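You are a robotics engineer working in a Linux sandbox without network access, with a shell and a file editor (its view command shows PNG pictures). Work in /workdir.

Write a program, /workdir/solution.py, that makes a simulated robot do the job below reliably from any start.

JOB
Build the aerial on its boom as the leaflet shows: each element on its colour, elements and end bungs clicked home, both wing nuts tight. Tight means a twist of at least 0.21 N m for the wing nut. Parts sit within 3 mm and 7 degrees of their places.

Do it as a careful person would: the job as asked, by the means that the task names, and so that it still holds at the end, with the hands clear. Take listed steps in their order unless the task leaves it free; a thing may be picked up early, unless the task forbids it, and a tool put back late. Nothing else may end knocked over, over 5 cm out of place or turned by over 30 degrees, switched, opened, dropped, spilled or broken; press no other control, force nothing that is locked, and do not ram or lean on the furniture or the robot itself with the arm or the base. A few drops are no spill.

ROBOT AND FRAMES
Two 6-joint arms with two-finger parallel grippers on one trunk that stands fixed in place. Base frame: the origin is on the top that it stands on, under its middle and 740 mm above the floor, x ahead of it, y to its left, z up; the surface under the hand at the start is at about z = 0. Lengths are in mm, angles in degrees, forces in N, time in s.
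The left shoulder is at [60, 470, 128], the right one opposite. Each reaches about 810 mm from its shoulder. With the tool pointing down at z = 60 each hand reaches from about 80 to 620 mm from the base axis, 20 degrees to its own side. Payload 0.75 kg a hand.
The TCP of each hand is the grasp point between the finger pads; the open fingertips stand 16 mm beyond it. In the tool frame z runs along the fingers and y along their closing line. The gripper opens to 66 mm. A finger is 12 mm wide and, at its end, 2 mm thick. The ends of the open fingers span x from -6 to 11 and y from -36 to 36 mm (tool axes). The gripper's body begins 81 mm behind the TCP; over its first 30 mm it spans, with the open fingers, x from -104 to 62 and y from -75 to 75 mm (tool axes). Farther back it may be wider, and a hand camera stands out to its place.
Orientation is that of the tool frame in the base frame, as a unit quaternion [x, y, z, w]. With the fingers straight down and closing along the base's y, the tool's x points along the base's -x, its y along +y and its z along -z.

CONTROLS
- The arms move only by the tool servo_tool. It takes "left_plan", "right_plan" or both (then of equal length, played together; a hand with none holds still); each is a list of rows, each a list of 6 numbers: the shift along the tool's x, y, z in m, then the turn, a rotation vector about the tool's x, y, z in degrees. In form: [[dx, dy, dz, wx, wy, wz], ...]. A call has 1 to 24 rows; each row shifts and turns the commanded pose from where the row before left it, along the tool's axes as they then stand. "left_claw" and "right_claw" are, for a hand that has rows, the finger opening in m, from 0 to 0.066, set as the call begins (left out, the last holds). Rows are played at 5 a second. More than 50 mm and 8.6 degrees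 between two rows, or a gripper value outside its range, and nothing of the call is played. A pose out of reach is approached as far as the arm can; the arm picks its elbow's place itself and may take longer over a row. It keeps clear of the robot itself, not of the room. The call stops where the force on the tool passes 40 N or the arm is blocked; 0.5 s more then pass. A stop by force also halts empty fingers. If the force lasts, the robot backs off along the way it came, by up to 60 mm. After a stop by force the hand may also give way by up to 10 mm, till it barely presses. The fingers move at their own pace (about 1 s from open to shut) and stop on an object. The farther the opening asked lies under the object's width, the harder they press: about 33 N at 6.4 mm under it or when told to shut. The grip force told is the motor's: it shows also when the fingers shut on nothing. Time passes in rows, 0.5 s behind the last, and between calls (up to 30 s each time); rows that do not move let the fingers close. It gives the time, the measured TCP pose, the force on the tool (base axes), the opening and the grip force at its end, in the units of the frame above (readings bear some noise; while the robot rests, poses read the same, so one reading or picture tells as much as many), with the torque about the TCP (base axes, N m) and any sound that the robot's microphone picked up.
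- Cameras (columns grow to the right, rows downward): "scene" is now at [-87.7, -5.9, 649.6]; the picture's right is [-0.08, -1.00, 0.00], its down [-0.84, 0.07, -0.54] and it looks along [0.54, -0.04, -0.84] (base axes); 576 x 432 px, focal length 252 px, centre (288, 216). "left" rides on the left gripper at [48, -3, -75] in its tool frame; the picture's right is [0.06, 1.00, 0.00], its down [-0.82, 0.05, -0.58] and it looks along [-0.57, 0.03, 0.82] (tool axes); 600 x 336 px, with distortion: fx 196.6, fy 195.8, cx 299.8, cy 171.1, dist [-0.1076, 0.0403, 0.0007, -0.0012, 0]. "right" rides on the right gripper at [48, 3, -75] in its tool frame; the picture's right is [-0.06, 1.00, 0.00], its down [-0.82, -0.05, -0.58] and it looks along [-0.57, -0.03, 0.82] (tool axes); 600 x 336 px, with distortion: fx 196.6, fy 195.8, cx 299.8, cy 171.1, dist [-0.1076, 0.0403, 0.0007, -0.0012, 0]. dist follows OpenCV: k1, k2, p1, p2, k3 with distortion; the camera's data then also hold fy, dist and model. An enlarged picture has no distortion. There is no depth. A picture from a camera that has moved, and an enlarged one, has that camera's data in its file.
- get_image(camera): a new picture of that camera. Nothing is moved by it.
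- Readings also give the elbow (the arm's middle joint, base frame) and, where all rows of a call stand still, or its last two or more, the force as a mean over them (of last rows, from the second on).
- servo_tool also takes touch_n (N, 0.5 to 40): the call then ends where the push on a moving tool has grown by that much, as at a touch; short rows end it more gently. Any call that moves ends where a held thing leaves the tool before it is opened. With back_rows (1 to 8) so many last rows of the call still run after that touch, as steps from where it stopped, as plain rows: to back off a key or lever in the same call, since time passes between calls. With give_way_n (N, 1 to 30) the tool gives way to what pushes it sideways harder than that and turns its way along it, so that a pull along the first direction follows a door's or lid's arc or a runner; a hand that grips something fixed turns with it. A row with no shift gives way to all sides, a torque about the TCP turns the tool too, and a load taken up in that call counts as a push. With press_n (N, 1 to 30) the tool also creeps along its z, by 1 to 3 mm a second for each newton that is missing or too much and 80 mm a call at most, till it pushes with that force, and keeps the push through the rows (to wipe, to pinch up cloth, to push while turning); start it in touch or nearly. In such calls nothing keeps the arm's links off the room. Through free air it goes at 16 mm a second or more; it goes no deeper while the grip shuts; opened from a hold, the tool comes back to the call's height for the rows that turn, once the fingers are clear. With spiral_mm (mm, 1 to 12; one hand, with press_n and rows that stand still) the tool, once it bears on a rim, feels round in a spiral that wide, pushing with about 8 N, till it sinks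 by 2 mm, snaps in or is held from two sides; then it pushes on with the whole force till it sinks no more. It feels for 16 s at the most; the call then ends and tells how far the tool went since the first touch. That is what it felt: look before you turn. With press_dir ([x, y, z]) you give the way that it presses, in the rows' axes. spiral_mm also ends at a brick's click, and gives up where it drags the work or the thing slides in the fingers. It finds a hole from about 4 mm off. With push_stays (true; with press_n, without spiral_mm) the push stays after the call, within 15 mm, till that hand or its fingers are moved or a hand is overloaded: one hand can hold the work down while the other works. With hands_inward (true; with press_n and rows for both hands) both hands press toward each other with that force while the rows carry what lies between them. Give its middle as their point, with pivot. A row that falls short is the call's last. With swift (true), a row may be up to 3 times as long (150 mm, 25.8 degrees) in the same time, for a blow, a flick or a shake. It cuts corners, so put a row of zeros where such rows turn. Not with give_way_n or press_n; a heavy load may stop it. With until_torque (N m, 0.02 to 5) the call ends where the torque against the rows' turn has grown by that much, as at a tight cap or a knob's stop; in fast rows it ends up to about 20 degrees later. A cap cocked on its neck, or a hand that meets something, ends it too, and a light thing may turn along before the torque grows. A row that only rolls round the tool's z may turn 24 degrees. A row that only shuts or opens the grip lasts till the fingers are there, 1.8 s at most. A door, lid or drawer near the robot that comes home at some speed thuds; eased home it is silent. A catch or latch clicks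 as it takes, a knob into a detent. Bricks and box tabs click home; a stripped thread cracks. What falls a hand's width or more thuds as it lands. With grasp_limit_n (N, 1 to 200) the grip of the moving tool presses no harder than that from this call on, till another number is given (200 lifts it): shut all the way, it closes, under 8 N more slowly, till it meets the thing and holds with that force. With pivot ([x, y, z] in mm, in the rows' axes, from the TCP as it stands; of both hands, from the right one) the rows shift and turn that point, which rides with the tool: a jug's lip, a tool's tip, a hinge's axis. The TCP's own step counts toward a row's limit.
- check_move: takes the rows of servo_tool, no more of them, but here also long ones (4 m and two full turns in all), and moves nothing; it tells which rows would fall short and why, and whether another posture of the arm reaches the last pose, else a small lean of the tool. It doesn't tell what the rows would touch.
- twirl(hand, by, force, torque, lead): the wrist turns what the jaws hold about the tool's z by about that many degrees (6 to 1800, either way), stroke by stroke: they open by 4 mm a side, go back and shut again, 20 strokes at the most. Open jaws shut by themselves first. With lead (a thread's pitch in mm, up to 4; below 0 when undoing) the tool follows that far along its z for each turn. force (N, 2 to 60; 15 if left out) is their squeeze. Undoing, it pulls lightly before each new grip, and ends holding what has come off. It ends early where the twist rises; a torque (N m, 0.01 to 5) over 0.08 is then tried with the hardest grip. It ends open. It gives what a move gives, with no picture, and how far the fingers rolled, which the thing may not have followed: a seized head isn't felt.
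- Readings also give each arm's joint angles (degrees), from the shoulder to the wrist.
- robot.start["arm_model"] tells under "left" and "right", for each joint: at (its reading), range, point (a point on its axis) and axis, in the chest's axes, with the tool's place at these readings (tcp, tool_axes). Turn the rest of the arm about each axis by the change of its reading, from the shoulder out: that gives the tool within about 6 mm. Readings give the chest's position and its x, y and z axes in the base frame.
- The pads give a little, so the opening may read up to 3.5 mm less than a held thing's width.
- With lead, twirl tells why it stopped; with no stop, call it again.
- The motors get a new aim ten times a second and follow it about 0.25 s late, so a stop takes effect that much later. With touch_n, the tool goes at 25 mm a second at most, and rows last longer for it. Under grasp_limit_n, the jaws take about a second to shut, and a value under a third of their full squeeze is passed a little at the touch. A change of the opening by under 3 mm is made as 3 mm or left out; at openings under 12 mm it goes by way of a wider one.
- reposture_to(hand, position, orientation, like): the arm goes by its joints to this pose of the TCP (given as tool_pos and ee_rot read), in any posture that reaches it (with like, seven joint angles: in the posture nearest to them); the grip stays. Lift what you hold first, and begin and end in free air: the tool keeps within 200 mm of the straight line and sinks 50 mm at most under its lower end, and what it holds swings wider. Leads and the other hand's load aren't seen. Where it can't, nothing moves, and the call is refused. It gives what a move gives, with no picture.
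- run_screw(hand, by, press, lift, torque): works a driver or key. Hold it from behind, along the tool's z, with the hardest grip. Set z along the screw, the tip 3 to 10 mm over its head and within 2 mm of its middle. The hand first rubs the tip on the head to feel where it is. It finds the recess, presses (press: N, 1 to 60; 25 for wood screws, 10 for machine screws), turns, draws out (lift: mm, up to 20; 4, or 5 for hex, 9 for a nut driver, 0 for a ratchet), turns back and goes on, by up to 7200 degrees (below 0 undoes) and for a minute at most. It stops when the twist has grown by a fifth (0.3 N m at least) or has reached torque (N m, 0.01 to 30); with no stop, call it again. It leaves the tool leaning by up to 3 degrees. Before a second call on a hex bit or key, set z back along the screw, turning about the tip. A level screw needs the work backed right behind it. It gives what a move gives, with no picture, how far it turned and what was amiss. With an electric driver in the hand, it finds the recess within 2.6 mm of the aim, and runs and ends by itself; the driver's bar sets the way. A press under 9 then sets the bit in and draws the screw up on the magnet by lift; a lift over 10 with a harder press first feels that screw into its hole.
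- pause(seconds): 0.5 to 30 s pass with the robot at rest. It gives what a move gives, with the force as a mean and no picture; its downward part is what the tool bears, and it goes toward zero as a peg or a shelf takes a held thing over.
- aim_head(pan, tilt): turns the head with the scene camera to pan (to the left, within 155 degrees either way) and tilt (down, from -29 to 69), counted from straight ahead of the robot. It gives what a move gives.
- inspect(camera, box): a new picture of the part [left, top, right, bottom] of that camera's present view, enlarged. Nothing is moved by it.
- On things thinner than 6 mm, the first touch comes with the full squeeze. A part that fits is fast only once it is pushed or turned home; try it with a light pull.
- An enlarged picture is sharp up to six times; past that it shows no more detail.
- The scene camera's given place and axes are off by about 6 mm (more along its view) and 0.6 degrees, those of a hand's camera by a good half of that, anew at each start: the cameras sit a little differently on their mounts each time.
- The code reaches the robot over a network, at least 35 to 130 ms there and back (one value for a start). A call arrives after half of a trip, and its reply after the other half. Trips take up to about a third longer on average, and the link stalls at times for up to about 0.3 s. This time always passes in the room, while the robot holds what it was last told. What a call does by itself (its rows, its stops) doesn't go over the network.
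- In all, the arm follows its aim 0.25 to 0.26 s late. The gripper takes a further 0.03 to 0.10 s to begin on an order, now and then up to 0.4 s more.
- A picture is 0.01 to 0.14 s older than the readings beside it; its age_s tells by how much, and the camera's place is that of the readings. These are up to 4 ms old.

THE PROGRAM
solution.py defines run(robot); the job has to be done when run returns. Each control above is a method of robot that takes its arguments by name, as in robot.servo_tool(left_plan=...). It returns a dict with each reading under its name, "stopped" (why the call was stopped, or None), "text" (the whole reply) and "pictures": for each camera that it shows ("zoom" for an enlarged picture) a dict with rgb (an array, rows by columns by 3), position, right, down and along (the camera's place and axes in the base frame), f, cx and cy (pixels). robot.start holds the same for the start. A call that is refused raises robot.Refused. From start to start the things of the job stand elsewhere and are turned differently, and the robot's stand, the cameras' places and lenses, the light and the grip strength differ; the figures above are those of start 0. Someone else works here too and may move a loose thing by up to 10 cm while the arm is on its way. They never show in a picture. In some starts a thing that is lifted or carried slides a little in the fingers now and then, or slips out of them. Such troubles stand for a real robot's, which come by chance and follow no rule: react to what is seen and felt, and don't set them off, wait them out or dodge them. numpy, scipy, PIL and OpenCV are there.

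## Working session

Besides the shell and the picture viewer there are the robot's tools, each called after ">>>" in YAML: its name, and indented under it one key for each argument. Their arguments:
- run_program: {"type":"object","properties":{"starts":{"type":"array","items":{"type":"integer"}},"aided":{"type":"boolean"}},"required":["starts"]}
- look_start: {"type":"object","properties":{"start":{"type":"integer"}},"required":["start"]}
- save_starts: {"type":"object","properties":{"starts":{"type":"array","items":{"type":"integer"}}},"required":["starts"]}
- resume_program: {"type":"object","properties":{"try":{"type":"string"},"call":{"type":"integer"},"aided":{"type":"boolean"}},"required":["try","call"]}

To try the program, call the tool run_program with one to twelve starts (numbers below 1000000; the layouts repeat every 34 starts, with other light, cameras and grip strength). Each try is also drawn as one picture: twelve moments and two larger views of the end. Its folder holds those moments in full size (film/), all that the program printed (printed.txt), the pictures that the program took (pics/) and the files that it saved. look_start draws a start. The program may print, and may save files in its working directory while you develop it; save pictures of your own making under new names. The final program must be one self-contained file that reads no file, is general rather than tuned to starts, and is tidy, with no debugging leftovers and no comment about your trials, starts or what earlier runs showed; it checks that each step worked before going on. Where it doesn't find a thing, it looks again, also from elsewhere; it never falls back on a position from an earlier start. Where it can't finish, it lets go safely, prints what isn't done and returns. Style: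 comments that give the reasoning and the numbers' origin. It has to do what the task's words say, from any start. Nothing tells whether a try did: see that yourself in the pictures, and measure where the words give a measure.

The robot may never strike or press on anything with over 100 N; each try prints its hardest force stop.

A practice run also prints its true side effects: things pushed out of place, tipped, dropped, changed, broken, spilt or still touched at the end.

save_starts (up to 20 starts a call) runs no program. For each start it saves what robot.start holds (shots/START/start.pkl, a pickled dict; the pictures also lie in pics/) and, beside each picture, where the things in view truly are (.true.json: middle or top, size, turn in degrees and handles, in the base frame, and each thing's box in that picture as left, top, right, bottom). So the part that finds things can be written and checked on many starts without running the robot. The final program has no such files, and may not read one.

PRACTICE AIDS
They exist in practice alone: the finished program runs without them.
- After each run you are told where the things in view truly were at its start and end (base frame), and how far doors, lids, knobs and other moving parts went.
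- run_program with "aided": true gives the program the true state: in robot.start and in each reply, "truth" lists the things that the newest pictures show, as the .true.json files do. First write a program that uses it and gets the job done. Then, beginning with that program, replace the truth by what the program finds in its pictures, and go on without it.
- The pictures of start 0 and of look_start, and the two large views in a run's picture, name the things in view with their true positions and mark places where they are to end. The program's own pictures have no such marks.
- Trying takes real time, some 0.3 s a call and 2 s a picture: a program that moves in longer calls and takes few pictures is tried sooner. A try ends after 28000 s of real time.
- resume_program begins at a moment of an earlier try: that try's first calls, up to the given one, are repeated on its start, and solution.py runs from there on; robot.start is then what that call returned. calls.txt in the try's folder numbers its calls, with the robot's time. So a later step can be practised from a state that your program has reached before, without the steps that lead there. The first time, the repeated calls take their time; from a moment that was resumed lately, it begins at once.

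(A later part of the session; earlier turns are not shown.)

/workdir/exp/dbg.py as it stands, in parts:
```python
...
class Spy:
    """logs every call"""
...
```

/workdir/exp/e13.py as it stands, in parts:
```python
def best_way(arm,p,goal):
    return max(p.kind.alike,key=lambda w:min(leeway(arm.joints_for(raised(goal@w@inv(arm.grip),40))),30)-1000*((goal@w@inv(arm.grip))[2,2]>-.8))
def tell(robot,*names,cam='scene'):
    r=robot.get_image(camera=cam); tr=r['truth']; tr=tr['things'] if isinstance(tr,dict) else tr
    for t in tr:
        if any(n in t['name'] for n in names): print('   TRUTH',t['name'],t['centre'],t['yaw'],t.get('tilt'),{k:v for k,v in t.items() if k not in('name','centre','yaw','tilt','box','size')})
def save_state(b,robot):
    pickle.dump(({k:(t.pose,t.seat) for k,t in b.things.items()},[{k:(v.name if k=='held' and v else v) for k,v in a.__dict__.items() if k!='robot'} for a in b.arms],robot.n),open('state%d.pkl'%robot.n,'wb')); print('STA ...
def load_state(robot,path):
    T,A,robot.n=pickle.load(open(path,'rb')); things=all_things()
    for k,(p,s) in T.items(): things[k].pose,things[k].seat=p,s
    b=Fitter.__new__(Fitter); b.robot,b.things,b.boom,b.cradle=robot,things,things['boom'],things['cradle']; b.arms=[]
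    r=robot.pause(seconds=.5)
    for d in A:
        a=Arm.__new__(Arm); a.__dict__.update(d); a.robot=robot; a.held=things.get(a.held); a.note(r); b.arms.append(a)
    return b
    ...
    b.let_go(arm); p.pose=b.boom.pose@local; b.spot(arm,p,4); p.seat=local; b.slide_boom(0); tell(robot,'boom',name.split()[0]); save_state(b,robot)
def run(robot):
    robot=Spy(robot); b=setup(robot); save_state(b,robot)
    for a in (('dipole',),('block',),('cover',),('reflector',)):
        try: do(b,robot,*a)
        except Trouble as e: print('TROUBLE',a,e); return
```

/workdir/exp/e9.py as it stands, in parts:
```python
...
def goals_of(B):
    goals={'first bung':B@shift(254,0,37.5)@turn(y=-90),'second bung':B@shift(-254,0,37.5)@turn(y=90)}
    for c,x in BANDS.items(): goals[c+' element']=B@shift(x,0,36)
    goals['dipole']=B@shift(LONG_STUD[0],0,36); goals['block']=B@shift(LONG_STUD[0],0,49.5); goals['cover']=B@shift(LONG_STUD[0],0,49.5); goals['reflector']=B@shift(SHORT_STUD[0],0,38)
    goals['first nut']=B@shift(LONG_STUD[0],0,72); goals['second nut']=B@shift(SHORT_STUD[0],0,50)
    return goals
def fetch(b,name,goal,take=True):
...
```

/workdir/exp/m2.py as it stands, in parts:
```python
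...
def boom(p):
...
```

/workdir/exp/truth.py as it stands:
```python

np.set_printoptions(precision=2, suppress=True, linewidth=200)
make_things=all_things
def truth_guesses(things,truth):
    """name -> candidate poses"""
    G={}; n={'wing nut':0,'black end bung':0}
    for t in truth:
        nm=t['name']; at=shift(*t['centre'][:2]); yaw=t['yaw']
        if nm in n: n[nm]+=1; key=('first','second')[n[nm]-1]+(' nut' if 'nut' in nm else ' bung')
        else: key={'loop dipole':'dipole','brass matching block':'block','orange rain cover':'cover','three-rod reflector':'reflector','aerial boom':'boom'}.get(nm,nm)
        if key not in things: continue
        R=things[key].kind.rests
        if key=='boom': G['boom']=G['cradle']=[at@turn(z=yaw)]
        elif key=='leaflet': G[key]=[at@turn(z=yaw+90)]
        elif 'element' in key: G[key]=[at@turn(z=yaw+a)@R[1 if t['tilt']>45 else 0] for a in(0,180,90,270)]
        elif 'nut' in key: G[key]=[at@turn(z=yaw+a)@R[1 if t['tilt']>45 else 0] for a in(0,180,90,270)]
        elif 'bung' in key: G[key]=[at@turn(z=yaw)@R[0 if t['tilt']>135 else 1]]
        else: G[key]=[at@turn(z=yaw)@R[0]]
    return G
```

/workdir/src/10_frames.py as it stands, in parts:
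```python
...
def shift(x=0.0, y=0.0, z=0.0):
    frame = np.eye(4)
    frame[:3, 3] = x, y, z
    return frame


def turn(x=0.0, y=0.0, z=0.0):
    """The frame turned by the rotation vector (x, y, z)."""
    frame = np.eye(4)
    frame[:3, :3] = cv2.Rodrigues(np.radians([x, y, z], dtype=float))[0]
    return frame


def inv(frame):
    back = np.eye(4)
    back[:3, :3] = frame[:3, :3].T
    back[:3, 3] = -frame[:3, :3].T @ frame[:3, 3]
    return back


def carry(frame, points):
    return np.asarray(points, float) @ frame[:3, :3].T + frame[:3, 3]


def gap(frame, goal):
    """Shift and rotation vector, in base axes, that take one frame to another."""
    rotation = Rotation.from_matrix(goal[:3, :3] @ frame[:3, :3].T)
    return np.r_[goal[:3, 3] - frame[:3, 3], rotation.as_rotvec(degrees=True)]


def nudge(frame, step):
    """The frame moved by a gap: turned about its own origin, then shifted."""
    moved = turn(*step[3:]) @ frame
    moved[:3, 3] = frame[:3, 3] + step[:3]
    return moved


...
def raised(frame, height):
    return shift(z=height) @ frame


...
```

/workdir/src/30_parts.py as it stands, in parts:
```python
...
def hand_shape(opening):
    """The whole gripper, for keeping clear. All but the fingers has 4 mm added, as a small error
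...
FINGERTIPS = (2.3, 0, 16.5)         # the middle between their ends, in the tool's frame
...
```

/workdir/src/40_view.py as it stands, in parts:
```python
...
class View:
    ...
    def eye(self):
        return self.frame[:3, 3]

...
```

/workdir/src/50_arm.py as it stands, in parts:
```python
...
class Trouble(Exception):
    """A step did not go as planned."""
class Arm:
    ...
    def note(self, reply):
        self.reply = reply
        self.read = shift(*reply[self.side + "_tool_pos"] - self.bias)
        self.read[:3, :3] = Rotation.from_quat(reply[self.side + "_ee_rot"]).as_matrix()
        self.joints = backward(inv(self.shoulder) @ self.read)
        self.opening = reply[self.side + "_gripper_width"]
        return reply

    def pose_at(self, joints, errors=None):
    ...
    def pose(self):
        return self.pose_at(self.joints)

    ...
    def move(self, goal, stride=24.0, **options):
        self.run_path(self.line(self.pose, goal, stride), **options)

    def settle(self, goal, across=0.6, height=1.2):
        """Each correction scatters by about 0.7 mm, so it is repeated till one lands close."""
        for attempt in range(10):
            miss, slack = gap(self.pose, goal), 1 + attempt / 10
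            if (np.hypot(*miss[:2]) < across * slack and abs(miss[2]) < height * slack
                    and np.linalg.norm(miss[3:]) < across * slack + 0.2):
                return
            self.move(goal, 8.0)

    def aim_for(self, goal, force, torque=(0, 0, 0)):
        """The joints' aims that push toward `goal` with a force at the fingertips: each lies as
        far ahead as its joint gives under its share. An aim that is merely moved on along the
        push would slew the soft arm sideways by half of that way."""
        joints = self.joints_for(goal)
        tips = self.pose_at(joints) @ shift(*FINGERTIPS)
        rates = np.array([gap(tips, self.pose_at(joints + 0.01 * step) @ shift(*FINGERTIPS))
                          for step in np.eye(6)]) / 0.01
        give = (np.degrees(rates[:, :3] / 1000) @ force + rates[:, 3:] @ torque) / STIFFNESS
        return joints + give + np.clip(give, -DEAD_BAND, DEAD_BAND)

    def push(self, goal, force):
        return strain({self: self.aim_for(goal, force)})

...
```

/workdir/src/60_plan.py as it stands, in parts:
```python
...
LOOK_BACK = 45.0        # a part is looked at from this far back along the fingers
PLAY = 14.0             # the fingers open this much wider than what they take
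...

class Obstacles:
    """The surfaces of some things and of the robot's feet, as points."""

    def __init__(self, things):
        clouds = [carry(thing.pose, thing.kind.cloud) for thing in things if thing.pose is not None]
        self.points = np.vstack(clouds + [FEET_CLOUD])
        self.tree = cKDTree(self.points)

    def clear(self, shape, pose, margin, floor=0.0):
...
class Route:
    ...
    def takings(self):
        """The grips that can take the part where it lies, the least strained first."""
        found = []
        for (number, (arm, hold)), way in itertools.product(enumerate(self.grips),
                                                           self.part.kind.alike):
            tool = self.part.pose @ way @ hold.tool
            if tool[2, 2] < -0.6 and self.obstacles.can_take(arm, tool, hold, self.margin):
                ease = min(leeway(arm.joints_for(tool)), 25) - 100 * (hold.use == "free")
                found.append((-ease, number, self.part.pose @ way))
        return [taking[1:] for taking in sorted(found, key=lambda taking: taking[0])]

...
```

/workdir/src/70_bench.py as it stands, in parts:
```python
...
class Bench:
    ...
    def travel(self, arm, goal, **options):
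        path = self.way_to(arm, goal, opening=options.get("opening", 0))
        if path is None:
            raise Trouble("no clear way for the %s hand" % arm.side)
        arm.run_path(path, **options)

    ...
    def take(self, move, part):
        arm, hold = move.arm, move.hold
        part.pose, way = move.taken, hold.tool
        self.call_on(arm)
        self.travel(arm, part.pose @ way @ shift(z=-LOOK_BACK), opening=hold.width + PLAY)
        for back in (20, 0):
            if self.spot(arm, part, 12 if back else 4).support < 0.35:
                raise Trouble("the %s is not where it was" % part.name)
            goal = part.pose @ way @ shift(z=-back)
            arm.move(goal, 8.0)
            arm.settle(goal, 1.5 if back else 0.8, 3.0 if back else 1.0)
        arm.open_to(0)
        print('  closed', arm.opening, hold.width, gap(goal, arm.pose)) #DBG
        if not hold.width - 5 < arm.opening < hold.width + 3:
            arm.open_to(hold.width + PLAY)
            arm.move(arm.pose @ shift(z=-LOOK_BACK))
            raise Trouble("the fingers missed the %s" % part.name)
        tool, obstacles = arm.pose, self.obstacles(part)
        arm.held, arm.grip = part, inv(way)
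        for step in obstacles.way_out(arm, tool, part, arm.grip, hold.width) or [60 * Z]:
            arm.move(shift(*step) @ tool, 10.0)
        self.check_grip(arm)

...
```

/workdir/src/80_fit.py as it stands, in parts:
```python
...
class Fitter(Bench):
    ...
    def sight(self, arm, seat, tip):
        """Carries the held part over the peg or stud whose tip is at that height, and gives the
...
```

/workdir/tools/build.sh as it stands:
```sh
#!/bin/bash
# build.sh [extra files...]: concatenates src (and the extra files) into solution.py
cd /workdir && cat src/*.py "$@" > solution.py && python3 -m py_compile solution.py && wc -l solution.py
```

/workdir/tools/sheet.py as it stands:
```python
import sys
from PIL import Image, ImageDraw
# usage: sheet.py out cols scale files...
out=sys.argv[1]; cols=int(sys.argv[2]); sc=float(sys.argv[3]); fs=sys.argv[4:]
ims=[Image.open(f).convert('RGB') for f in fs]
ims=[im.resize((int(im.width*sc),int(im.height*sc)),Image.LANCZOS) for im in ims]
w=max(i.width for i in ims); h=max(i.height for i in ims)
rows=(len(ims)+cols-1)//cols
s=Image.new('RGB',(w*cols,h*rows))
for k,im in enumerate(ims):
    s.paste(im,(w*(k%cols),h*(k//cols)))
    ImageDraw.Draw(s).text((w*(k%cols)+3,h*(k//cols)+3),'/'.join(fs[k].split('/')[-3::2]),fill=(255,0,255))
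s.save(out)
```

>>> run_program:
  starts: [19]
  aided: true

```text
start 19: the program ran to its end; ended at 541 s after 270 calls; force stops 0; side effects: none; picture: runs/024_start19/film.png
truly, at the start (base frame, mm): loop dipole middle [464.0, 400.0, 9.0], turned 64.0 degrees; brass matching block middle [253.0, -204.0, 9.0], turned 33.0 degrees; orange rain cover middle [307.0, 139.0, 11.0], turned -49.0 degrees; three-rod reflector middle [291.0, 240.0, 42.0], turned 87.0 degrees; red element middle [376.0, -643.0, 9.0], turned 6.0 degrees; yellow element middle [382.0, -389.0, 9.0], turned 64.0 degrees; green element middle [332.0, -478.0, 9.0], turned -98.0 degrees; blue element middle [531.0, -588.0, 9.0], turned -165.0 degrees; white element middle [205.0, -473.0, 9.0], turned 15.0 degrees; wing nut middle [437.0, -275.0, 7.0], turned -111.0 degrees; wing nut middle [120.0, -277.0, 7.0], turned -94.0 degrees; black end bung middle [315.0, 29.0, 12.0], turned -74.0 degrees; black end bung middle [259.0, -69.0, 12.0], turned -64.0 degrees; aerial boom middle [378.0, -110.0, 56.0], turned -90.0 degrees; leaflet middle [623.0, -141.0, 133.0], turned -100.0 degrees
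truly, at the end (base frame, mm): loop dipole middle [377.0, -41.0, 45.0], turned 90.0 degrees; brass matching block middle [377.0, -42.0, 57.0], turned -90.0 degrees; orange rain cover middle [376.0, -42.0, 60.0], turned 0.0 degrees; three-rod reflector middle [377.0, 57.0, 78.0], turned -89.0 degrees; red element middle [376.0, -643.0, 9.0], turned 6.0 degrees; yellow element middle [382.0, -389.0, 9.0], turned 64.0 degrees; green element middle [332.0, -478.0, 9.0], turned -98.0 degrees; blue element middle [531.0, -588.0, 9.0], turned -165.0 degrees; white element middle [205.0, -473.0, 9.0], turned 15.0 degrees; wing nut middle [437.0, -275.0, 7.0], turned -111.0 degrees; wing nut middle [120.0, -277.0, 7.0], turned -94.0 degrees; black end bung middle [315.0, 29.0, 12.0], turned -74.0 degrees; black end bung middle [259.0, -69.0, 12.0], turned -64.0 degrees; aerial boom middle [377.0, -110.0, 56.0], turned -90.0 degrees; leaflet middle [623.0, -141.0, 133.0], turned -100.0 degrees
 down [ 0.24  1.35  5.07  0.45 -0.2  -0.13]
  push [-0.2   0.68  1.9   0.34 -0.31 -0.11]
[v31]  spot block 0.9 [-0.19  0.41 -0.91 -0.14  1.47  0.13]
   TRUTH brass matching block [377.0, -41.0, 57.0] -90.0 0 {'foot_top_z': [49.0, 66.0]}
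   TRUTH aerial boom [378.0, -109.0, 56.0] -90.0 0 {'foot_top_z': [30.0, 83.0]}
   TRUTH tool block [368.0, 770.0, 35.0] 0.0 0 {'foot_top_z': [0.0, 70.0]}
STATE 172
cover left 0 mount [230.  70.]
[v32]  spot cover 0.93 [-0.65 -0.16  0.92 -0.29  0.26  0.  ]
[v33]  spot cover 0.91 [-0.34  0.21 -0.01 -0.1   0.16 -0.03]
  closed 39.8 41 [ 0.47 -0.49  0.37 -0.11 -0.18 -0.08]
[v34]  grip cover 0.81 [ 0.14  0.02  0.63  0.25 -0.79 -0.26] 39.8
[v35]  grip cover 0.85 [ 0.09 -0.04 -0.04  0.11  0.47  0.01] 39.8
[v36]  spot cover 0.93 [-0.54 -1.3   1.84 -0.37  0.33 -0.12]
cover right 0 mount mount
[v37]  spot cover 0.92 [1.79 2.32 0.04 0.03 0.52 0.24]
[v38]  spot cover 0.9 [ 0.1   0.06 -0.32  0.12  0.09 -0.01]
  closed 39.8 41 [-0.44  0.37 -1.43  0.12  0.07 -0.  ]
[v39]  grip cover 0.81 [ 0.27  0.02 -1.3  -0.08 -0.97  0.02] 39.8
[v40]  grip cover 0.66 [ 0.29 -0.02 -0.09 -0.04  2.1   0.04] 39.8
[v41]  boom 0.63 [-0.53  0.33 -2.68] [-0.15  0.92  0.3 ]
  peck [0. 0. 0.] [ 1.68  0.87 12.63  0.54 -0.49  0.14] past entry 1.8703144037731505 [2.4, 2.3, 1.3]
   push [-0.64 -1.05  7.47 -0.27  0.19  0.05]
  down [ 2.28 -0.52  5.35  0.43 -0.6  -0.04]
  push [ 0.75 -0.52  1.35  0.08 -0.14 -0.14]
[v42]  spot cover 0.83 [-0.57 -0.61 -1.14 -0.07  1.44 -0.09]
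   TRUTH orange rain cover [376.0, -42.0, 60.0] 0.0 0 {'foot_top_z': [49.0, 71.0]}
   TRUTH aerial boom [377.0, -109.0, 56.0] -90.0 0 {'foot_top_z': [30.0, 83.0]}
STATE 235
reflector left 0 mount mount
[v43]  spot reflector 0.66 [-1.1  -0.28 -0.73  0.13 -0.12  0.12]
[v44]  spot reflector 0.67 [-0.44  0.3   0.72  0.13 -0.08 -0.02]
  closed 9.0 10 [ 0.14 -0.59 -0.6   0.04 -0.07 -0.06]
[v45]  grip reflector 0.61 [ 0.6   0.15 -0.77 -0.07  0.26 -0.13] 9.0
[v46]  grip reflector 0.52 [-0.21  0.13  0.39 -0.09  0.23 -0.06] 9.0
[v47]  boom 0.44 [-0.77 -0.81 -1.04] [0.01 0.55 0.48]
  peck [0. 0. 0.] [-0.16 -0.33  8.89 -0.03 -0.   -0.07] past entry 6.108863044479094 [-3.3, 3.8, -2.1]
  down [-0.29  0.07 -1.3   0.08 -0.   -0.02]
  push [-0.29 -0.03 -1.41 -0.03 -0.   -0.03]
[v48]  spot reflector 0.51 [-0.81 -0.82 -2.36 -0.52 -0.85  0.64]
   TRUTH three-rod reflector [377.0, 57.0, 78.0] -89.0 0 {'foot_top_z': [36.0, 120.0]}
   TRUTH aerial boom [377.0, -110.0, 56.0] -90.0 0 {'foot_top_z': [30.0, 83.0]}
STATE 270
```

```bash
cd /workdir && cat runs/024_start19/printed.txt | cut -c1-220 | head -70; ls runs/024_start19 | grep state
```

```text
red element 1 [0.51 0.69 0.1  0.11]
yellow element 1 [0.48 0.67 0.15 0.14]
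green element 1 [0.44 0.62 0.11 0.1 ]
blue element 1 [0.47 0.7  0.14 0.14]
white element 1 [0.4  0.59 0.12 0.12]
first nut 0 [0.59 0.17 0.26 0.21]
second nut 0 [0.6  0.19 0.2  0.13]
[v1][v2][v3][v4][v5][v6][v7]calib left [-0.25 -0.22  0.04  1.85 -0.58  1.87 -2.88 -3.01  2.3   0.66  0.27 -0.    1.18 -0.28  0.12  0.17 -0.09  0.02] [array([-0.9,  0.6, -1. , -0.4, -0.3,  0.1]), array([1. , 1.3, 2.4, 0.2
[v8][v9][v10][v11][v12][v13][v14]calib right [ 0.42 -0.35 -0.07 -2.32  0.7   0.51  0.44  3.26  2.94 -0.28  0.85  0.    1.5  -0.24 -0.54 -0.23 -0.28  0.01] [array([0.2, 0.3, 0.9, 0. , 0.6, 0.1]), array([-0.2,  0.4, -1.2, 
STATE 71
dipole left 0 mount [200. 100.]
[v15]  spot dipole 0.45 [-1.97  1.92 -0.45  2.05 -0.79  0.46]
[v16]  spot dipole 0.44 [ 0.25  0.8  -0.48 -0.25  0.29 -0.57]
  closed 43.2 44 [-0.27  0.36  0.05  0.26 -0.01  0.07]
[v17]  grip dipole 0.51 [-0.61  0.19  1.38 -0.39 -1.33 -0.11] 43.2
[v18]  grip dipole 0.42 [-0.78 -0.03  0.95  0.55 -1.1   0.41] 43.2
[v19]  spot dipole 0.43 [-1.51 -2.45 -1.42  1.22 -1.25 -0.34]
dipole right 0 mount mount
[v20]  spot dipole 0.48 [ 0.35  2.5   1.71 -0.73  1.4   0.4 ]
[v21]  spot dipole 0.44 [-0.05  0.14  0.2  -0.4   0.6  -0.08]
  closed 43.2 44 [ 0.09  0.73 -0.39 -0.16 -0.02  0.08]
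[v22]  grip dipole 0.46 [-1.68 -0.02  0.93  0.75 -2.57  0.26] 43.2
[v23]  grip dipole 0.37 [-0.36  0.45  5.59  0.49 -4.34  0.11] 43.2
[v24]  boom 0.86 [ 0.65  0.5  -0.88] [-0.03  0.31  0.1 ]
  peck [0. 0. 0.] [ 1.34  2.86 38.31  0.93 -0.51  0.04] past entry -0.31203431058376907 [2.5, 1.7, 8.4]
   push [ 0.81  2.68 37.33  1.1  -0.84  0.04]
  peck [0.  1.2 0. ] [-0.04  0.55 37.45  0.51 -0.28  0.13] past entry 0.5540877843903473 [-1.7, -2.4, 1.0]
   push [ 0.62  1.68 36.24  0.85 -0.59 -0.12]
  peck [-1.04  0.6   0.  ] [ 1.54  0.66 30.78 -0.05 -0.02 -0.33] past entry 7.224726222451039 [0.2, -1.8, -1.0]
  down [ 0.74  0.5   0.65  0.39 -0.06  0.2 ]
  push [ 0.76  0.11 -0.22  0.15 -0.13 -0.13]
[v25]  spot dipole 0.44 [-0.7   0.59 -1.35  0.19  0.51 -0.07]
   TRUTH loop dipole [377.0, -42.0, 45.0] 90.0 0 {'foot_top_z': [36.0, 54.0]}
   TRUTH aerial boom [377.0, -109.0, 56.0] -90.0 0 {'foot_top_z': [30.0, 83.0]}
STATE 144
block right 0 mount mount
[v26]  spot block 0.9 [-0.02  1.88 -0.28  0.13  0.32 -0.14]
[v27]  spot block 0.86 [-0.28  0.04  0.57  0.    0.31 -0.11]
  closed 24.8 26 [-0.54 -0.45  0.96  0.13 -0.16 -0.04]
[v28]  grip block 0.84 [-0.4  -0.01  0.84 -0.16 -1.07 -0.01] 24.8
[v29]  grip block 0.83 [-0.    0.07 -0.29 -0.24 -0.78  0.06] 24.8
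[v30]  boom 0.7 [-0.28  0.44 -3.33] [-0.4   1.06  0.23]
  peck [0. 0. 0.] [ 0.37  0.48 27.9   0.2  -0.22  0.06] past entry 5.5962564596859465 [0.1, 0.5, 0.0]
  down [ 0.24  1.35  5.07  0.45 -0.2  -0.13]
  push [-0.2   0.68  1.9   0.34 -0.31 -0.11]
[v31]  spot block 0.9 [-0.19  0.41 -0.91 -0.14  1.47  0.13]
   TRUTH brass matching block [377.0, -41.0, 57.0] -90.0 0 {'foot_top_z': [49.0, 66.0]}
   TRUTH aerial boom [378.0, -109.0, 56.0] -90.0 0 {'foot_top_z': [30.0, 83.0]}
   TRUTH tool block [368.0, 770.0, 35.0] 0.0 0 {'foot_top_z': [0.0, 70.0]}
STATE 172
cover left 0 mount [230.  70.]
[v32]  spot cover 0.93 [-0.65 -0.16  0.92 -0.29  0.26  0.  ]
[v33]  spot cover 0.91 [-0.34  0.21 -0.01 -0.1   0.16 -0.03]
  closed 39.8 41 [ 0.47 -0.49  0.37 -0.11 -0.18 -0.08]
[v34]  grip cover 0.81 [ 0.14  0.02  0.63  0.25 -0.79 -0.26] 39.8
[v35]  grip cover 0.85 [ 0.09 -0.04 -0.04  0.11  0.47  0.01] 39.8
[v36]  spot cover 0.93 [-0.54 -1.3   1.84 -0.37  0.33 -0.12]
cover right 0 mount mount
[v37]  spot cover 0.92 [1.79 2.32 0.04 0.03 0.52 0.24]
[v38]  spot cover 0.9 [ 0.1   0.06 -0.32  0.12  0.09 -0.01]
  closed 39.8 41 [-0.44  0.37 -1.43  0.12  0.07 -0.  ]
[v39]  grip cover 0.81 [ 0.27  0.02 -1.3  -0.08 -0.97  0.02] 39.8
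[v40]  grip cover 0.66 [ 0.29 -0.02 -0.09 -0.04  2.1   0.04] 39.8
[v41]  boom 0.63 [-0.53  0.33 -2.68] [-0.15  0.92  0.3 ]
  peck [0. 0. 0.] [ 1.68  0.87 12.63  0.54 -0.49  0.14] past entry 1.8703144037731505 [2.4, 2.3, 1.3]
   push [-0.64 -1.05  7.47 -0.27  0.19  0.05]
  down [ 2.28 -0.52  5.35  0.43 -0.6  -0.04]
  push [ 0.75 -0.52  1.35  0.08 -0.14 -0.14]
[v42]  spot cover 0.83 [-0.57 -0.61 -1.14 -0.07  1.44 -0.09]
   TRUTH orange rain cover [376.0, -42.0, 60.0] 0.0 0 {'foot_top_z': [49.0, 71.0]}
state144.pkl
state172.pkl
state235.pkl
state270.pkl
state71.pkl
```

View /workdir/runs/024_start19/film.png

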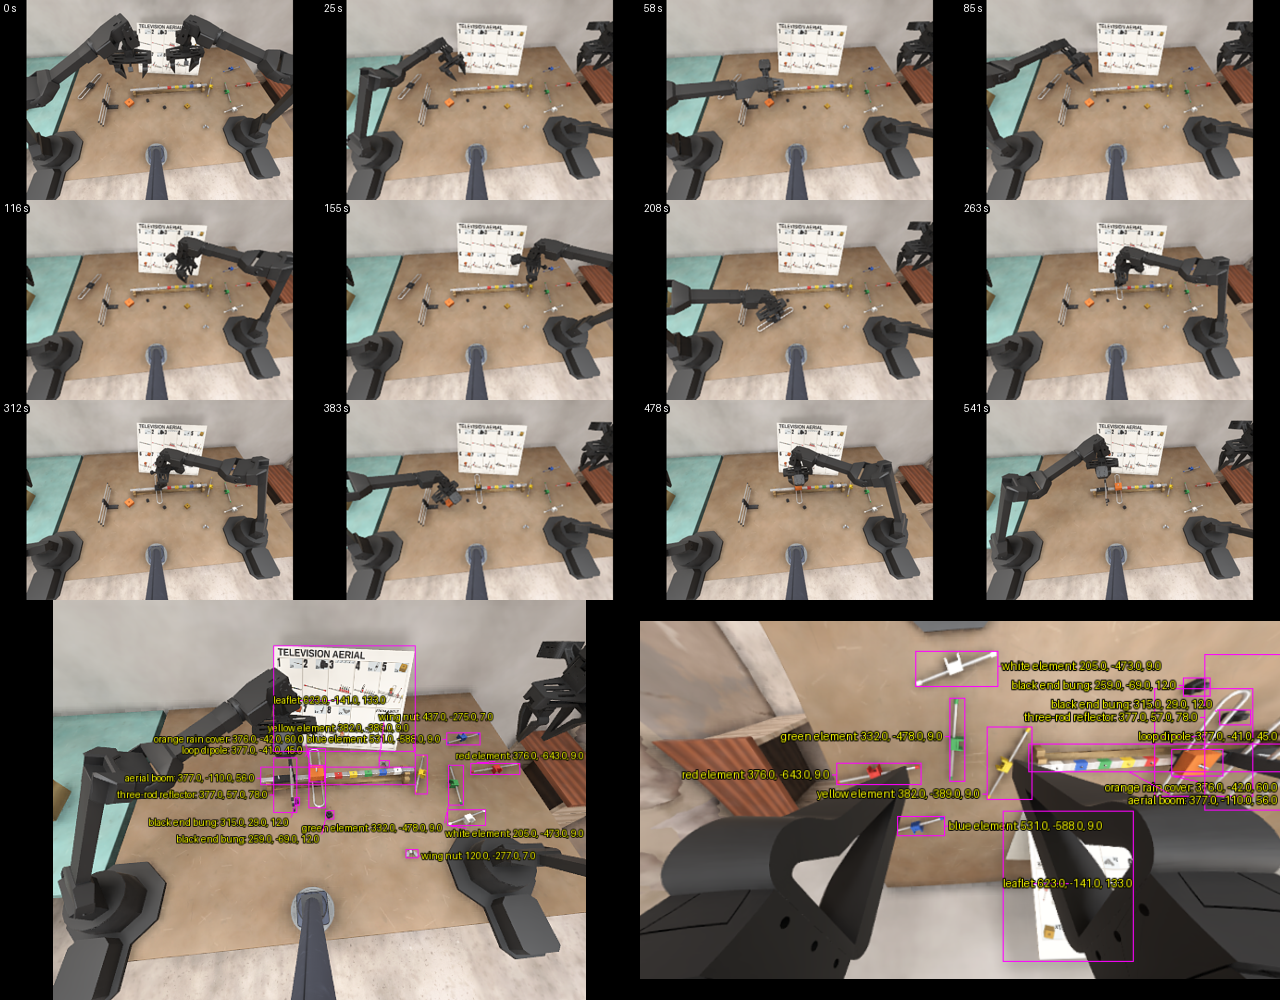

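```bash
cd /workdir && python3 - <<'E'
s=open('exp/e13.py').read()
open('exp/e13lib.py','w').write(s[:s.index('def run(robot)')])
E
cat > exp/e15.py <<'E'
def run(robot):
    robot=Spy(robot); b=load_state(robot,'/workdir/runs/024_start19/state270.pkl')
    goals=goals_of(np.eye(4)); p=b.things['first nut']
    arm,hold=fetch(b,p.name,b.boom.pose@goals[p.name])
    local=goals[p.name]@best_way(arm,p,b.boom.pose@goals[p.name]); print(local)
    place=b.sight(arm,local,83)
    save_state(b,robot); pickle.dump((place,arm.side),open('place.pkl','wb'))
    tell(robot,'nut','boom',cam=arm.side)
E
cat > tools/x.sh <<'E'
#!/bin/bash
/workdir/tools/build.sh exp/dbg.py exp/truth.py exp/e9.py exp/e13lib.py "$@"
E
chmod +x tools/x.sh; tools/x.sh exp/e15.py
```

```text
1665 solution.py
```

>>> resume_program:
  try: "024_start19"
  call: 270
  aided: true

```text
start 19: the program crashed; ended at 608 s after 30 calls; force stops 1, the hardest at 48 N; side effects: none; picture: runs/025_start19/film.png
truly, at the start (base frame, mm): loop dipole middle [464.0, 400.0, 9.0], turned 64.0 degrees; brass matching block middle [253.0, -204.0, 9.0], turned 33.0 degrees; orange rain cover middle [307.0, 139.0, 11.0], turned -49.0 degrees; three-rod reflector middle [291.0, 240.0, 42.0], turned 87.0 degrees; red element middle [376.0, -643.0, 9.0], turned 6.0 degrees; yellow element middle [382.0, -389.0, 9.0], turned 64.0 degrees; green element middle [332.0, -478.0, 9.0], turned -98.0 degrees; blue element middle [531.0, -588.0, 9.0], turned -165.0 degrees; white element middle [205.0, -473.0, 9.0], turned 15.0 degrees; wing nut middle [437.0, -275.0, 7.0], turned -111.0 degrees; wing nut middle [120.0, -277.0, 7.0], turned -94.0 degrees; black end bung middle [315.0, 29.0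, 12.0], turned -74.0 degrees; black end bung middle [259.0, -69.0, 12.0], turned -64.0 degrees; aerial boom middle [378.0, -110.0, 56.0], turned -90.0 degrees; leaflet middle [623.0, -141.0, 133.0], turned -100.0 degrees
truly, at the end (base frame, mm): loop dipole middle [377.0, -41.0, 45.0], turned 90.0 degrees; brass matching block middle [377.0, -42.0, 57.0], turned -90.0 degrees; orange rain cover middle [376.0, -42.0, 60.0], turned 0.0 degrees; three-rod reflector middle [377.0, 57.0, 78.0], turned -89.0 degrees; yellow element middle [382.0, -389.0, 9.0], turned 64.0 degrees; green element middle [332.0, -478.0, 9.0], turned -98.0 degrees; blue element middle [531.0, -588.0, 9.0], turned -165.0 degrees; white element middle [205.0, -473.0, 9.0], turned 15.0 degrees; wing nut middle [259.0, -201.0, 7.0], turned 0.0 degrees; wing nut middle [120.0, -277.0, 7.0], turned -94.0 degrees; black end bung middle [315.0, 29.0, 12.0], turned -74.0 degrees; black end bung middle [259.0, -69.0, 12.0], turned -64.0 degrees; aerial boom middle [377.0, -110.0, 56.0], turned -90.0 degrees; leaflet middle [623.0, -141.0, 133.0], turned -100.0 degrees; tool block middle [368.0, 770.0, 35.0], turned 0.0 degrees
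first nut right 12 move [ 260. -191.]
[v1]  spot first nut 0.69 [0.26 0.12 0.8  0.49 0.61 0.11]
[v2]  spot first nut 0.72 [-0.07  0.01 -0.59 -0.78  0.32  0.35]
  closed 31.5 33 [ 0.22 -0.51 -0.76 -0.23  0.13 -0.06]
[v3]  grip first nut 0.66 [ 0.45 -0.12 -0.99  0.39 -0.44 -0.63] 31.5
[v4]  grip first nut 0.61 [-0.16 -0.01  0.47  0.16  0.27 -0.13] 31.5
[v5]  spot first nut 0.63 [ -1.58   0.98   1.33  -0.24 -15.88  -0.32]
first nut right 17 move [ 260. -191.]
[v6]  spot first nut 0.68 [-0.2  -1.22  0.86  0.83 -0.49  0.58]
[v7]  spot first nut 0.76 [-0.18 -0.13 -0.36  0.16 -0.5  -0.21]
    #300 servo_tool {'right_plan': 4} t=608 p=[ 248.6 -202.7   22. ] q=[ 63.4   3.8   0.  130.8 -23.   38.7  -8.4] F=[-2.3 -2.5  8.4] T=[-0.12  0.3   0.03] w=45.5 g=0 STOP stopped in row 3 (right hand): the force on the tool passed its limit at 48 N (the readings are from after the stop); the commanded pose is now the measured one | 
Traceback (most recent call last):
  File "solution.py", line 1661, in run
    arm,hold=fetch(b,p.name,b.boom.pose@goals[p.name])
             ~~~~~^^^^^^^^^^^^^^^^^^^^^^^^^^^^^^^^^^^^
  File "solution.py", line 1632, in fetch
    b.take(m,p)
    ~~~~~~^^^^^
  File "solution.py", line 1374, in take
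    arm.settle(goal, 1.5 if back else 0.8, 3.0 if back else 1.0)
    ~~~~~~~~~~^^^^^^^^^^^^^^^^^^^^^^^^^^^^^^^^^^^^^^^^^^^^^^^^^^
  File "solution.py", line 747, in settle
    self.move(goal, 8.0)
    ~~~~~~~~~^^^^^^^^^^^
  File "solution.py", line 738, in move
    self.run_path(self.line(self.pose, goal, stride), **options)
    ~~~~~~~~~~~~~^^^^^^^^^^^^^^^^^^^^^^^^^^^^^^^^^^^^^^^^^^^^^^^
  File "solution.py", line 735, in run_path
    raise Trouble(stopped)
<run_path>.Trouble: stopped in row 3 (right hand): the force on the tool passed its limit at 48 N (the readings are from after the stop); the commanded pose is now the measured one
```

```bash
cd /workdir && cut -c1-250 runs/025_start19/log.txt | tail -18; python3 tools/sheet.py /tmp/a.png 3 0.7 runs/025_start19/v00[1-7].jpg
```

```text
#283 servo_tool {'right_plan': 10} t=572 p=[ 425.4 -273.7   72.6] q=[  27.2   16.9    0.    97.9    2.2   65.7 -132.2] F=[-2.6  0.4 -1.3] T=[-0.02 -0.09 -0.01] w=31.5 g=33 | 
#284 inspect {'camera': 'right', 'box': [131, 66, 462, 251]} | 
#285 servo_tool {'right_plan': 24} t=578 p=[ 344.7 -226.   100. ] q=[ 39.8   7.1   0.  106.3   1.7  65.6   5.1] F=[3.4 2.4 0.1] T=[-0.09  0.01  0.03] w=31.5 g=33 | 
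#286 servo_tool {'right_plan': 24} t=584 p=[ 259.3 -206.7   82.1] q=[ 52.4  -0.1   0.  119.2   0.9  58.2 143.6] F=[-0.1  0.7  1.7] T=[-0.07  0.08  0.01] w=31.5 g=33 | 
#287 servo_tool {'right_plan': 4} t=585 p=[ 259.7 -206.4   66.3] q=[ 52.4   1.6   0.  120.7   0.8  55.  143.7] F=[-0.1 -1.2 -0.7] T=[ 0.1  -0.04 -0.03] w=31.5 g=33 | 
#288 inspect {'camera': 'right', 'box': [131, 66, 462, 251]} | 
#289 servo_tool {'right_plan': 10} t=588 p=[ 258.9 -207.1   18.9] q=[ 52.1   7.6   0.  123.9   1.8  46.7 142.9] F=[ 0.2 -1.   5.6] T=[0.02 0.02 0.02] w=31.5 g=33 | 
#290 servo_tool {'right_claw': 0.046, 'right_plan': 7} t=590 p=[ 258.7 -207.3   19. ] q=[ 52.1   7.6   0.  123.9   1.9  46.8 142.9] F=[0.16 0.12 0.19] T=[-0.08  0.03  0.02] w=45.5 g=0 | 
#291 servo_tool {'right_plan': 8} t=592 p=[ 255.  -209.9   57.5] q=[ 52.2   2.6   0.  121.4   1.9  55.1 142.8] F=[ 0.3  0.8 -0.5] T=[-0.05  0.04 -0.01] w=45.5 g=0 | 
#292 inspect {'camera': 'right', 'box': [226, 68, 375, 152]} | 
#293 pause {'seconds': 0.5} | 
#294 servo_tool {'right_claw': 0.047, 'right_plan': 24} t=599 p=[ 245.8 -203.5   61.8] q=[ 60.9   0.    0.  124.4 -12.1  51.4  35.1] F=[1.7 3.5 0.5] T=[-0.07  0.03 -0.04] w=45.5 g=0 | 
#295 servo_tool {'right_claw': 0.047, 'right_plan': 14} t=603 p=[ 239.6 -198.2   63.9] q=[ 64.9  -1.2   0.  126.3 -18.2  49.3 -12.1] F=[-0.7  1.4 -0.4] T=[ 0.12 -0.01  0.03] w=45.5 g=0 | 
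#296 inspect {'camera': 'right', 'box': [233, 79, 371, 156]} | 
#297 servo_tool {'right_plan': 7} t=605 p=[ 245.5 -203.7   38.7] q=[ 63.7   1.2   0.  129.7 -20.9  42.7  -9.9] F=[0.1 0.6 1.5] T=[-0.07 -0.01 -0.03] w=45.5 g=0 | 
#298 inspect {'camera': 'right', 'box': [241, 102, 361, 169]} | 
#299 servo_tool {'right_plan': 6} t=607 p=[ 248.9 -202.5   21.8] q=[ 63.2   4.    0.  130.4 -22.4  39.1  -9.2] F=[-8.1 -6.4 19.3] T=[-0.24  0.61  0.05] w=46.0 g=2 | 
#300 servo_tool {'right_plan': 4} t=608 p=[ 248.6 -202.7   22. ] q=[ 63.4   3.8   0.  130.8 -23.   38.7  -8.4] F=[-2.3 -2.5  8.4] T=[-0.12  0.3   0.03] w=45.5 g=0 STOP stopped in row 3 (right hand): the force on the tool passed its limit at 48 N (the
```

View /tmp/a.png

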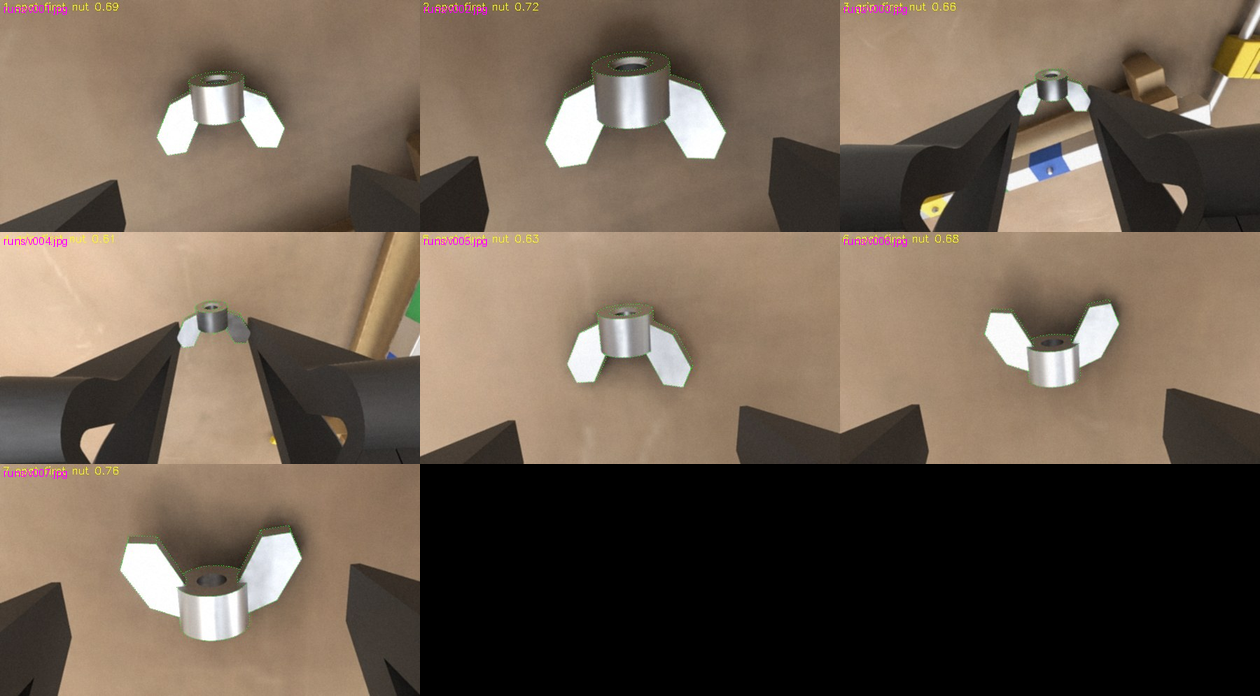

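```bash
cd /workdir && python3 - <<'E'
s=open('src/50_arm.py').read()
old=s[s.index('    def settle('):s.index('    def aim_for(')]
new='''    def settle(self, goal, across=0.6, height=1.2):
        """Each correction scatters by about 0.7 mm, so it is repeated till one lands close.

        Against something solid the corrections would only add up to a push. Friction alone
        shows as up to 8 N."""
        for attempt in range(10):
            miss, slack = gap(self.pose, goal), 1 + attempt / 10
            if np.linalg.norm(self.force) > 13:
                self.move(nudge(self.pose, -miss), 8.0)
                if np.linalg.norm(miss[:3]) > 4:
                    raise Trouble("something is in the way of the %s hand" % self.side)
                return
            if (np.hypot(*miss[:2]) < across * slack and abs(miss[2]) < height * slack
                    and np.linalg.norm(miss[3:]) < across * slack + 0.2):
                return
            self.move(goal, 8.0)

'''
s=s.replace(old,new)
s=s.replace('''        self.opening = reply[self.side + "_gripper_width"]
''','''        self.opening = reply[self.side + "_gripper_width"]
        self.force = np.array(reply.get(self.side + "_mean force", reply[self.side + "_wrist_force"]))
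''')
open('src/50_arm.py','w').write(s)

s=open('src/60_plan.py').read()
s=s.replace('''class Obstacles:''','''def levelled(tool, opening):
    """A pose for taking something off the table: both fingertips at one height, and above it."""
    about = shift(*carry(tool, FINGERTIPS))
    axis = np.cross(tool[:3, 1], Z)
    tool = about @ turn(*-np.degrees(np.arcsin(tool[2, 1])) * axis) @ inv(about) @ tool
    return raised(tool, max(0, 1.0 - carry(tool, hand_shape(round(opening)).corners)[:, 2].min()))


class Obstacles:''')
s=s.replace('''            tool = self.part.pose @ way @ hold.tool
            if tool[2, 2] < -0.6 and''','''            tool = levelled(self.part.pose @ way @ hold.tool, hold.width)
            if tool[2, 2] < -0.6 and''')
open('src/60_plan.py','w').write(s)
s=open('src/70_bench.py').read()
s=s.replace('''        self.travel(arm, part.pose @ way @ shift(z=-LOOK_BACK), opening=hold.width + PLAY)''','''        self.travel(arm, levelled(part.pose @ way, hold.width) @ shift(z=-LOOK_BACK),
                    opening=hold.width + PLAY)''')
s=s.replace("goal = part.pose @ way @ shift(z=-back)","goal = levelled(part.pose @ way, hold.width) @ shift(z=-back)")
open('src/70_bench.py','w').write(s)
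E
tools/x.sh exp/e15.py
```

```text
1683 solution.py
```

>>> resume_program:
  try: "024_start19"
  call: 270
  aided: true

```text
start 19: the program ran to its end; ended at 659 s after 60 calls; force stops 0; side effects: aerial nut0 is still touched; picture: runs/026_start19/film.png
truly, at the start (base frame, mm): loop dipole middle [464.0, 400.0, 9.0], turned 64.0 degrees; brass matching block middle [253.0, -204.0, 9.0], turned 33.0 degrees; orange rain cover middle [307.0, 139.0, 11.0], turned -49.0 degrees; three-rod reflector middle [291.0, 240.0, 42.0], turned 87.0 degrees; red element middle [376.0, -643.0, 9.0], turned 6.0 degrees; yellow element middle [382.0, -389.0, 9.0], turned 64.0 degrees; green element middle [332.0, -478.0, 9.0], turned -98.0 degrees; blue element middle [531.0, -588.0, 9.0], turned -165.0 degrees; white element middle [205.0, -473.0, 9.0], turned 15.0 degrees; wing nut middle [437.0, -275.0, 7.0], turned -111.0 degrees; wing nut middle [120.0, -277.0, 7.0], turned -94.0 degrees; black end bung middle [315.0, 29.0, 12.0], turned -74.0 degrees; black end bung middle [259.0, -69.0, 12.0], turned -64.0 degrees; aerial boom middle [378.0, -110.0, 56.0], turned -90.0 degrees; leaflet middle [623.0, -141.0, 133.0], turned -100.0 degrees
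truly, at the end (base frame, mm): loop dipole middle [377.0, -41.0, 45.0], turned 90.0 degrees; brass matching block middle [377.0, -42.0, 57.0], turned -90.0 degrees; orange rain cover middle [376.0, -42.0, 60.0], turned 0.0 degrees; three-rod reflector middle [377.0, 57.0, 78.0], turned -89.0 degrees; yellow element middle [382.0, -389.0, 9.0], turned 64.0 degrees; green element middle [332.0, -478.0, 9.0], turned -98.0 degrees; white element middle [205.0, -473.0, 9.0], turned 15.0 degrees; wing nut middle [376.0, -40.0, 98.0], turned -91.0 degrees; wing nut middle [120.0, -277.0, 7.0], turned -94.0 degrees; black end bung middle [315.0, 29.0, 12.0], turned -74.0 degrees; black end bung middle [259.0, -69.0, 12.0], turned -64.0 degrees; aerial boom middle [377.0, -110.0, 56.0], turned -90.0 degrees; leaflet middle [623.0, -141.0, 133.0], turned -100.0 degrees; tool block middle [368.0, 770.0, 35.0], turned 0.0 degrees
first nut right 12 move [ 260. -191.]
[v1]  spot first nut 0.73 [0.27 0.13 0.4  0.54 0.68 0.13]
[v2]  spot first nut 0.75 [ 0.08 -0.09 -0.31 -0.72  0.26  0.28]
  closed 31.5 33 [-0.41 -0.46 -0.26  0.12  0.28  0.11]
[v3]  grip first nut 0.65 [ 0.92 -0.12 -0.72  0.32 -0.26 -0.62] 31.5
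[v4]  grip first nut 0.61 [-0.17 -0.04  0.48  0.15  0.42 -0.25] 31.5
[v5]  spot first nut 0.64 [ -1.18  -0.96   1.51  -0.34 -15.97  -0.58]
first nut right 10 move [ 260. -200.]
[v6]  spot first nut 0.71 [ 0.93 -1.2   0.73  0.6  -1.12  0.21]
[v7]  spot first nut 0.77 [-0.22  0.62 -0.28 -0.25 -0.15 -0.07]
  closed 30.6 33 [ 0.46  0.6   0.66 -0.    0.08 -0.32]
[v8]  grip first nut 0.41 [-0.56  0.17 -0.86  0.22  2.17 -0.34] 30.6
[v9]  grip first nut 0.36 [-0.25  0.11  0.16 -0.12 -0.09  0.09] 30.6
[v10]  spot first nut 0.57 [-2.05 -0.18  0.46 -0.37  0.92 16.5 ]
first nut right 0 mount mount
[v11]  spot first nut 0.57 [ 0.28  0.36  1.77 -0.05 -0.66  0.49]
[v12]  spot first nut 0.57 [ 0.12  0.06 -0.    0.03 -0.04  0.06]
  closed 31.5 33 [ 0.34 -0.64  0.51 -0.16 -0.14  0.05]
[v13]  grip first nut 0.64 [ 0.82 -0.01  0.4   0.09  0.1   0.07] 31.5
[[  1.    0.    0.  -69.4]
 [  0.    1.    0.    0. ]
 [  0.    0.    1.   72. ]
 [  0.    0.    0.    1. ]]
[v14]  grip first nut 0.33 [ 0.11 -0.19  0.13  0.65 -1.61 -0.83] 30.8
[v15]  boom 0.6 [ 0.86  0.47 -2.05] [-0.11  0.53  0.1 ]
STATE 329
   TRUTH wing nut [376.0, -40.0, 98.0] -91.0 11 {'foot_top_z': [86.0, 110.0]}
   TRUTH wing nut [120.0, -277.0, 7.0] -94.0 90 {'foot_top_z': [0.0, 14.0]}
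   TRUTH aerial boom [377.0, -110.0, 56.0] -90.0 0 {'foot_top_z': [30.0, 83.0]}
```

```bash
cd /workdir && python3 tools/sheet.py /tmp/a.png 3 0.8 runs/026_start19/v00[89].jpg runs/026_start19/v01[0-5].jpg; cut -c1-200 runs/026_start19/log.txt | tail -12; wc -l runs/026_start19/calls.txt; tail -3 runs/026_start19/calls.txt
```

```text
#319 servo_tool {'right_plan': 4} t=638 p=[ 255.4 -204.7   22.4] q=[ 52.8   7.8   0.  122.7   1.8  49.  125.8] F=[ 0.3  0.5 -0.8] T=[-0.01  0.01  0.02] w=47.6 g=0 | 
#320 servo_tool {'right_plan': 4} t=639 p=[ 256.9 -203.4   23.5] q=[ 52.8   7.8   0.  122.4   1.8  49.  125.8] F=[-0.6 -0.6 -1.2] T=[ 0.06 -0.07 -0.03] w=47.6 g=0 | 
#321 servo_tool {'right_claw': 0.0, 'right_plan': 7} t=641 p=[ 257.5 -203.8   23.9] q=[ 52.8   7.8   0.  122.4   1.5  49.1 126.1] F=[ 0.08 -0.03 -0.13] T=[-0.03  0.05  0.  ] w=31.5 g=33 | 
#322 servo_tool {'right_plan': 10} t=644 p=[ 256.6 -202.7   84.2] q=[ 52.8   1.3   0.  117.1   1.7  61.1 125.7] F=[ 1.1  0.6 -1. ] T=[-0.08  0.12  0.  ] w=31.5 g=33 | 
#323 inspect {'camera': 'right', 'box': [131, 66, 462, 251]} | 
#324 servo_tool {'right_plan': 24} t=650 p=[ 302.8 -121.4  107.4] q=[54.4 15.1  0.  93.4  1.6 70.3  3.8] F=[-2.1 -3.3 -1.2] T=[ 0.09 -0.05 -0.01] w=30.8 g=33 | 
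#325 servo_tool {'right_plan': 24} t=655 p=[337.8 -48.2 115.2] q=[  56.    30.4    0.    67.6    1.6   80.6 -124.1] F=[-2.4 -5.3 -1.7] T=[ 0.09 -0.1  -0.01] w=30.8 g=33 | 
#326 servo_tool {'right_plan': 4} t=656 p=[337.6 -48.1 116.8] q=[  56.    30.5    0.    67.2    1.6   81.1 -124.2] F=[-1.6 -2.3 -1. ] T=[-0.04 -0.01  0.03] w=30.8 g=32 | 
#327 inspect {'camera': 'right', 'box': [131, 66, 462, 251]} | 
#328 inspect {'camera': 'right', 'box': [168, 10, 381, 129]} | 
#329 servo_tool {'right_plan': 8} t=659 p=[369.9 -40.2 112.7] q=[  54.1   36.5    0.    57.7    0.3   84.5 -125. ] F=[-2.1 -2.4 -1. ] T=[-0.08  0.    0.  ] w=30.8 g=33 | 
#330 get_image {'camera': 'right'} EXTRA {'taken': ''} | 
330 runs/026_start19/calls.txt
328 656.5 s inspect
329 658.9 s servo_tool
330 658.9 s get_image
```

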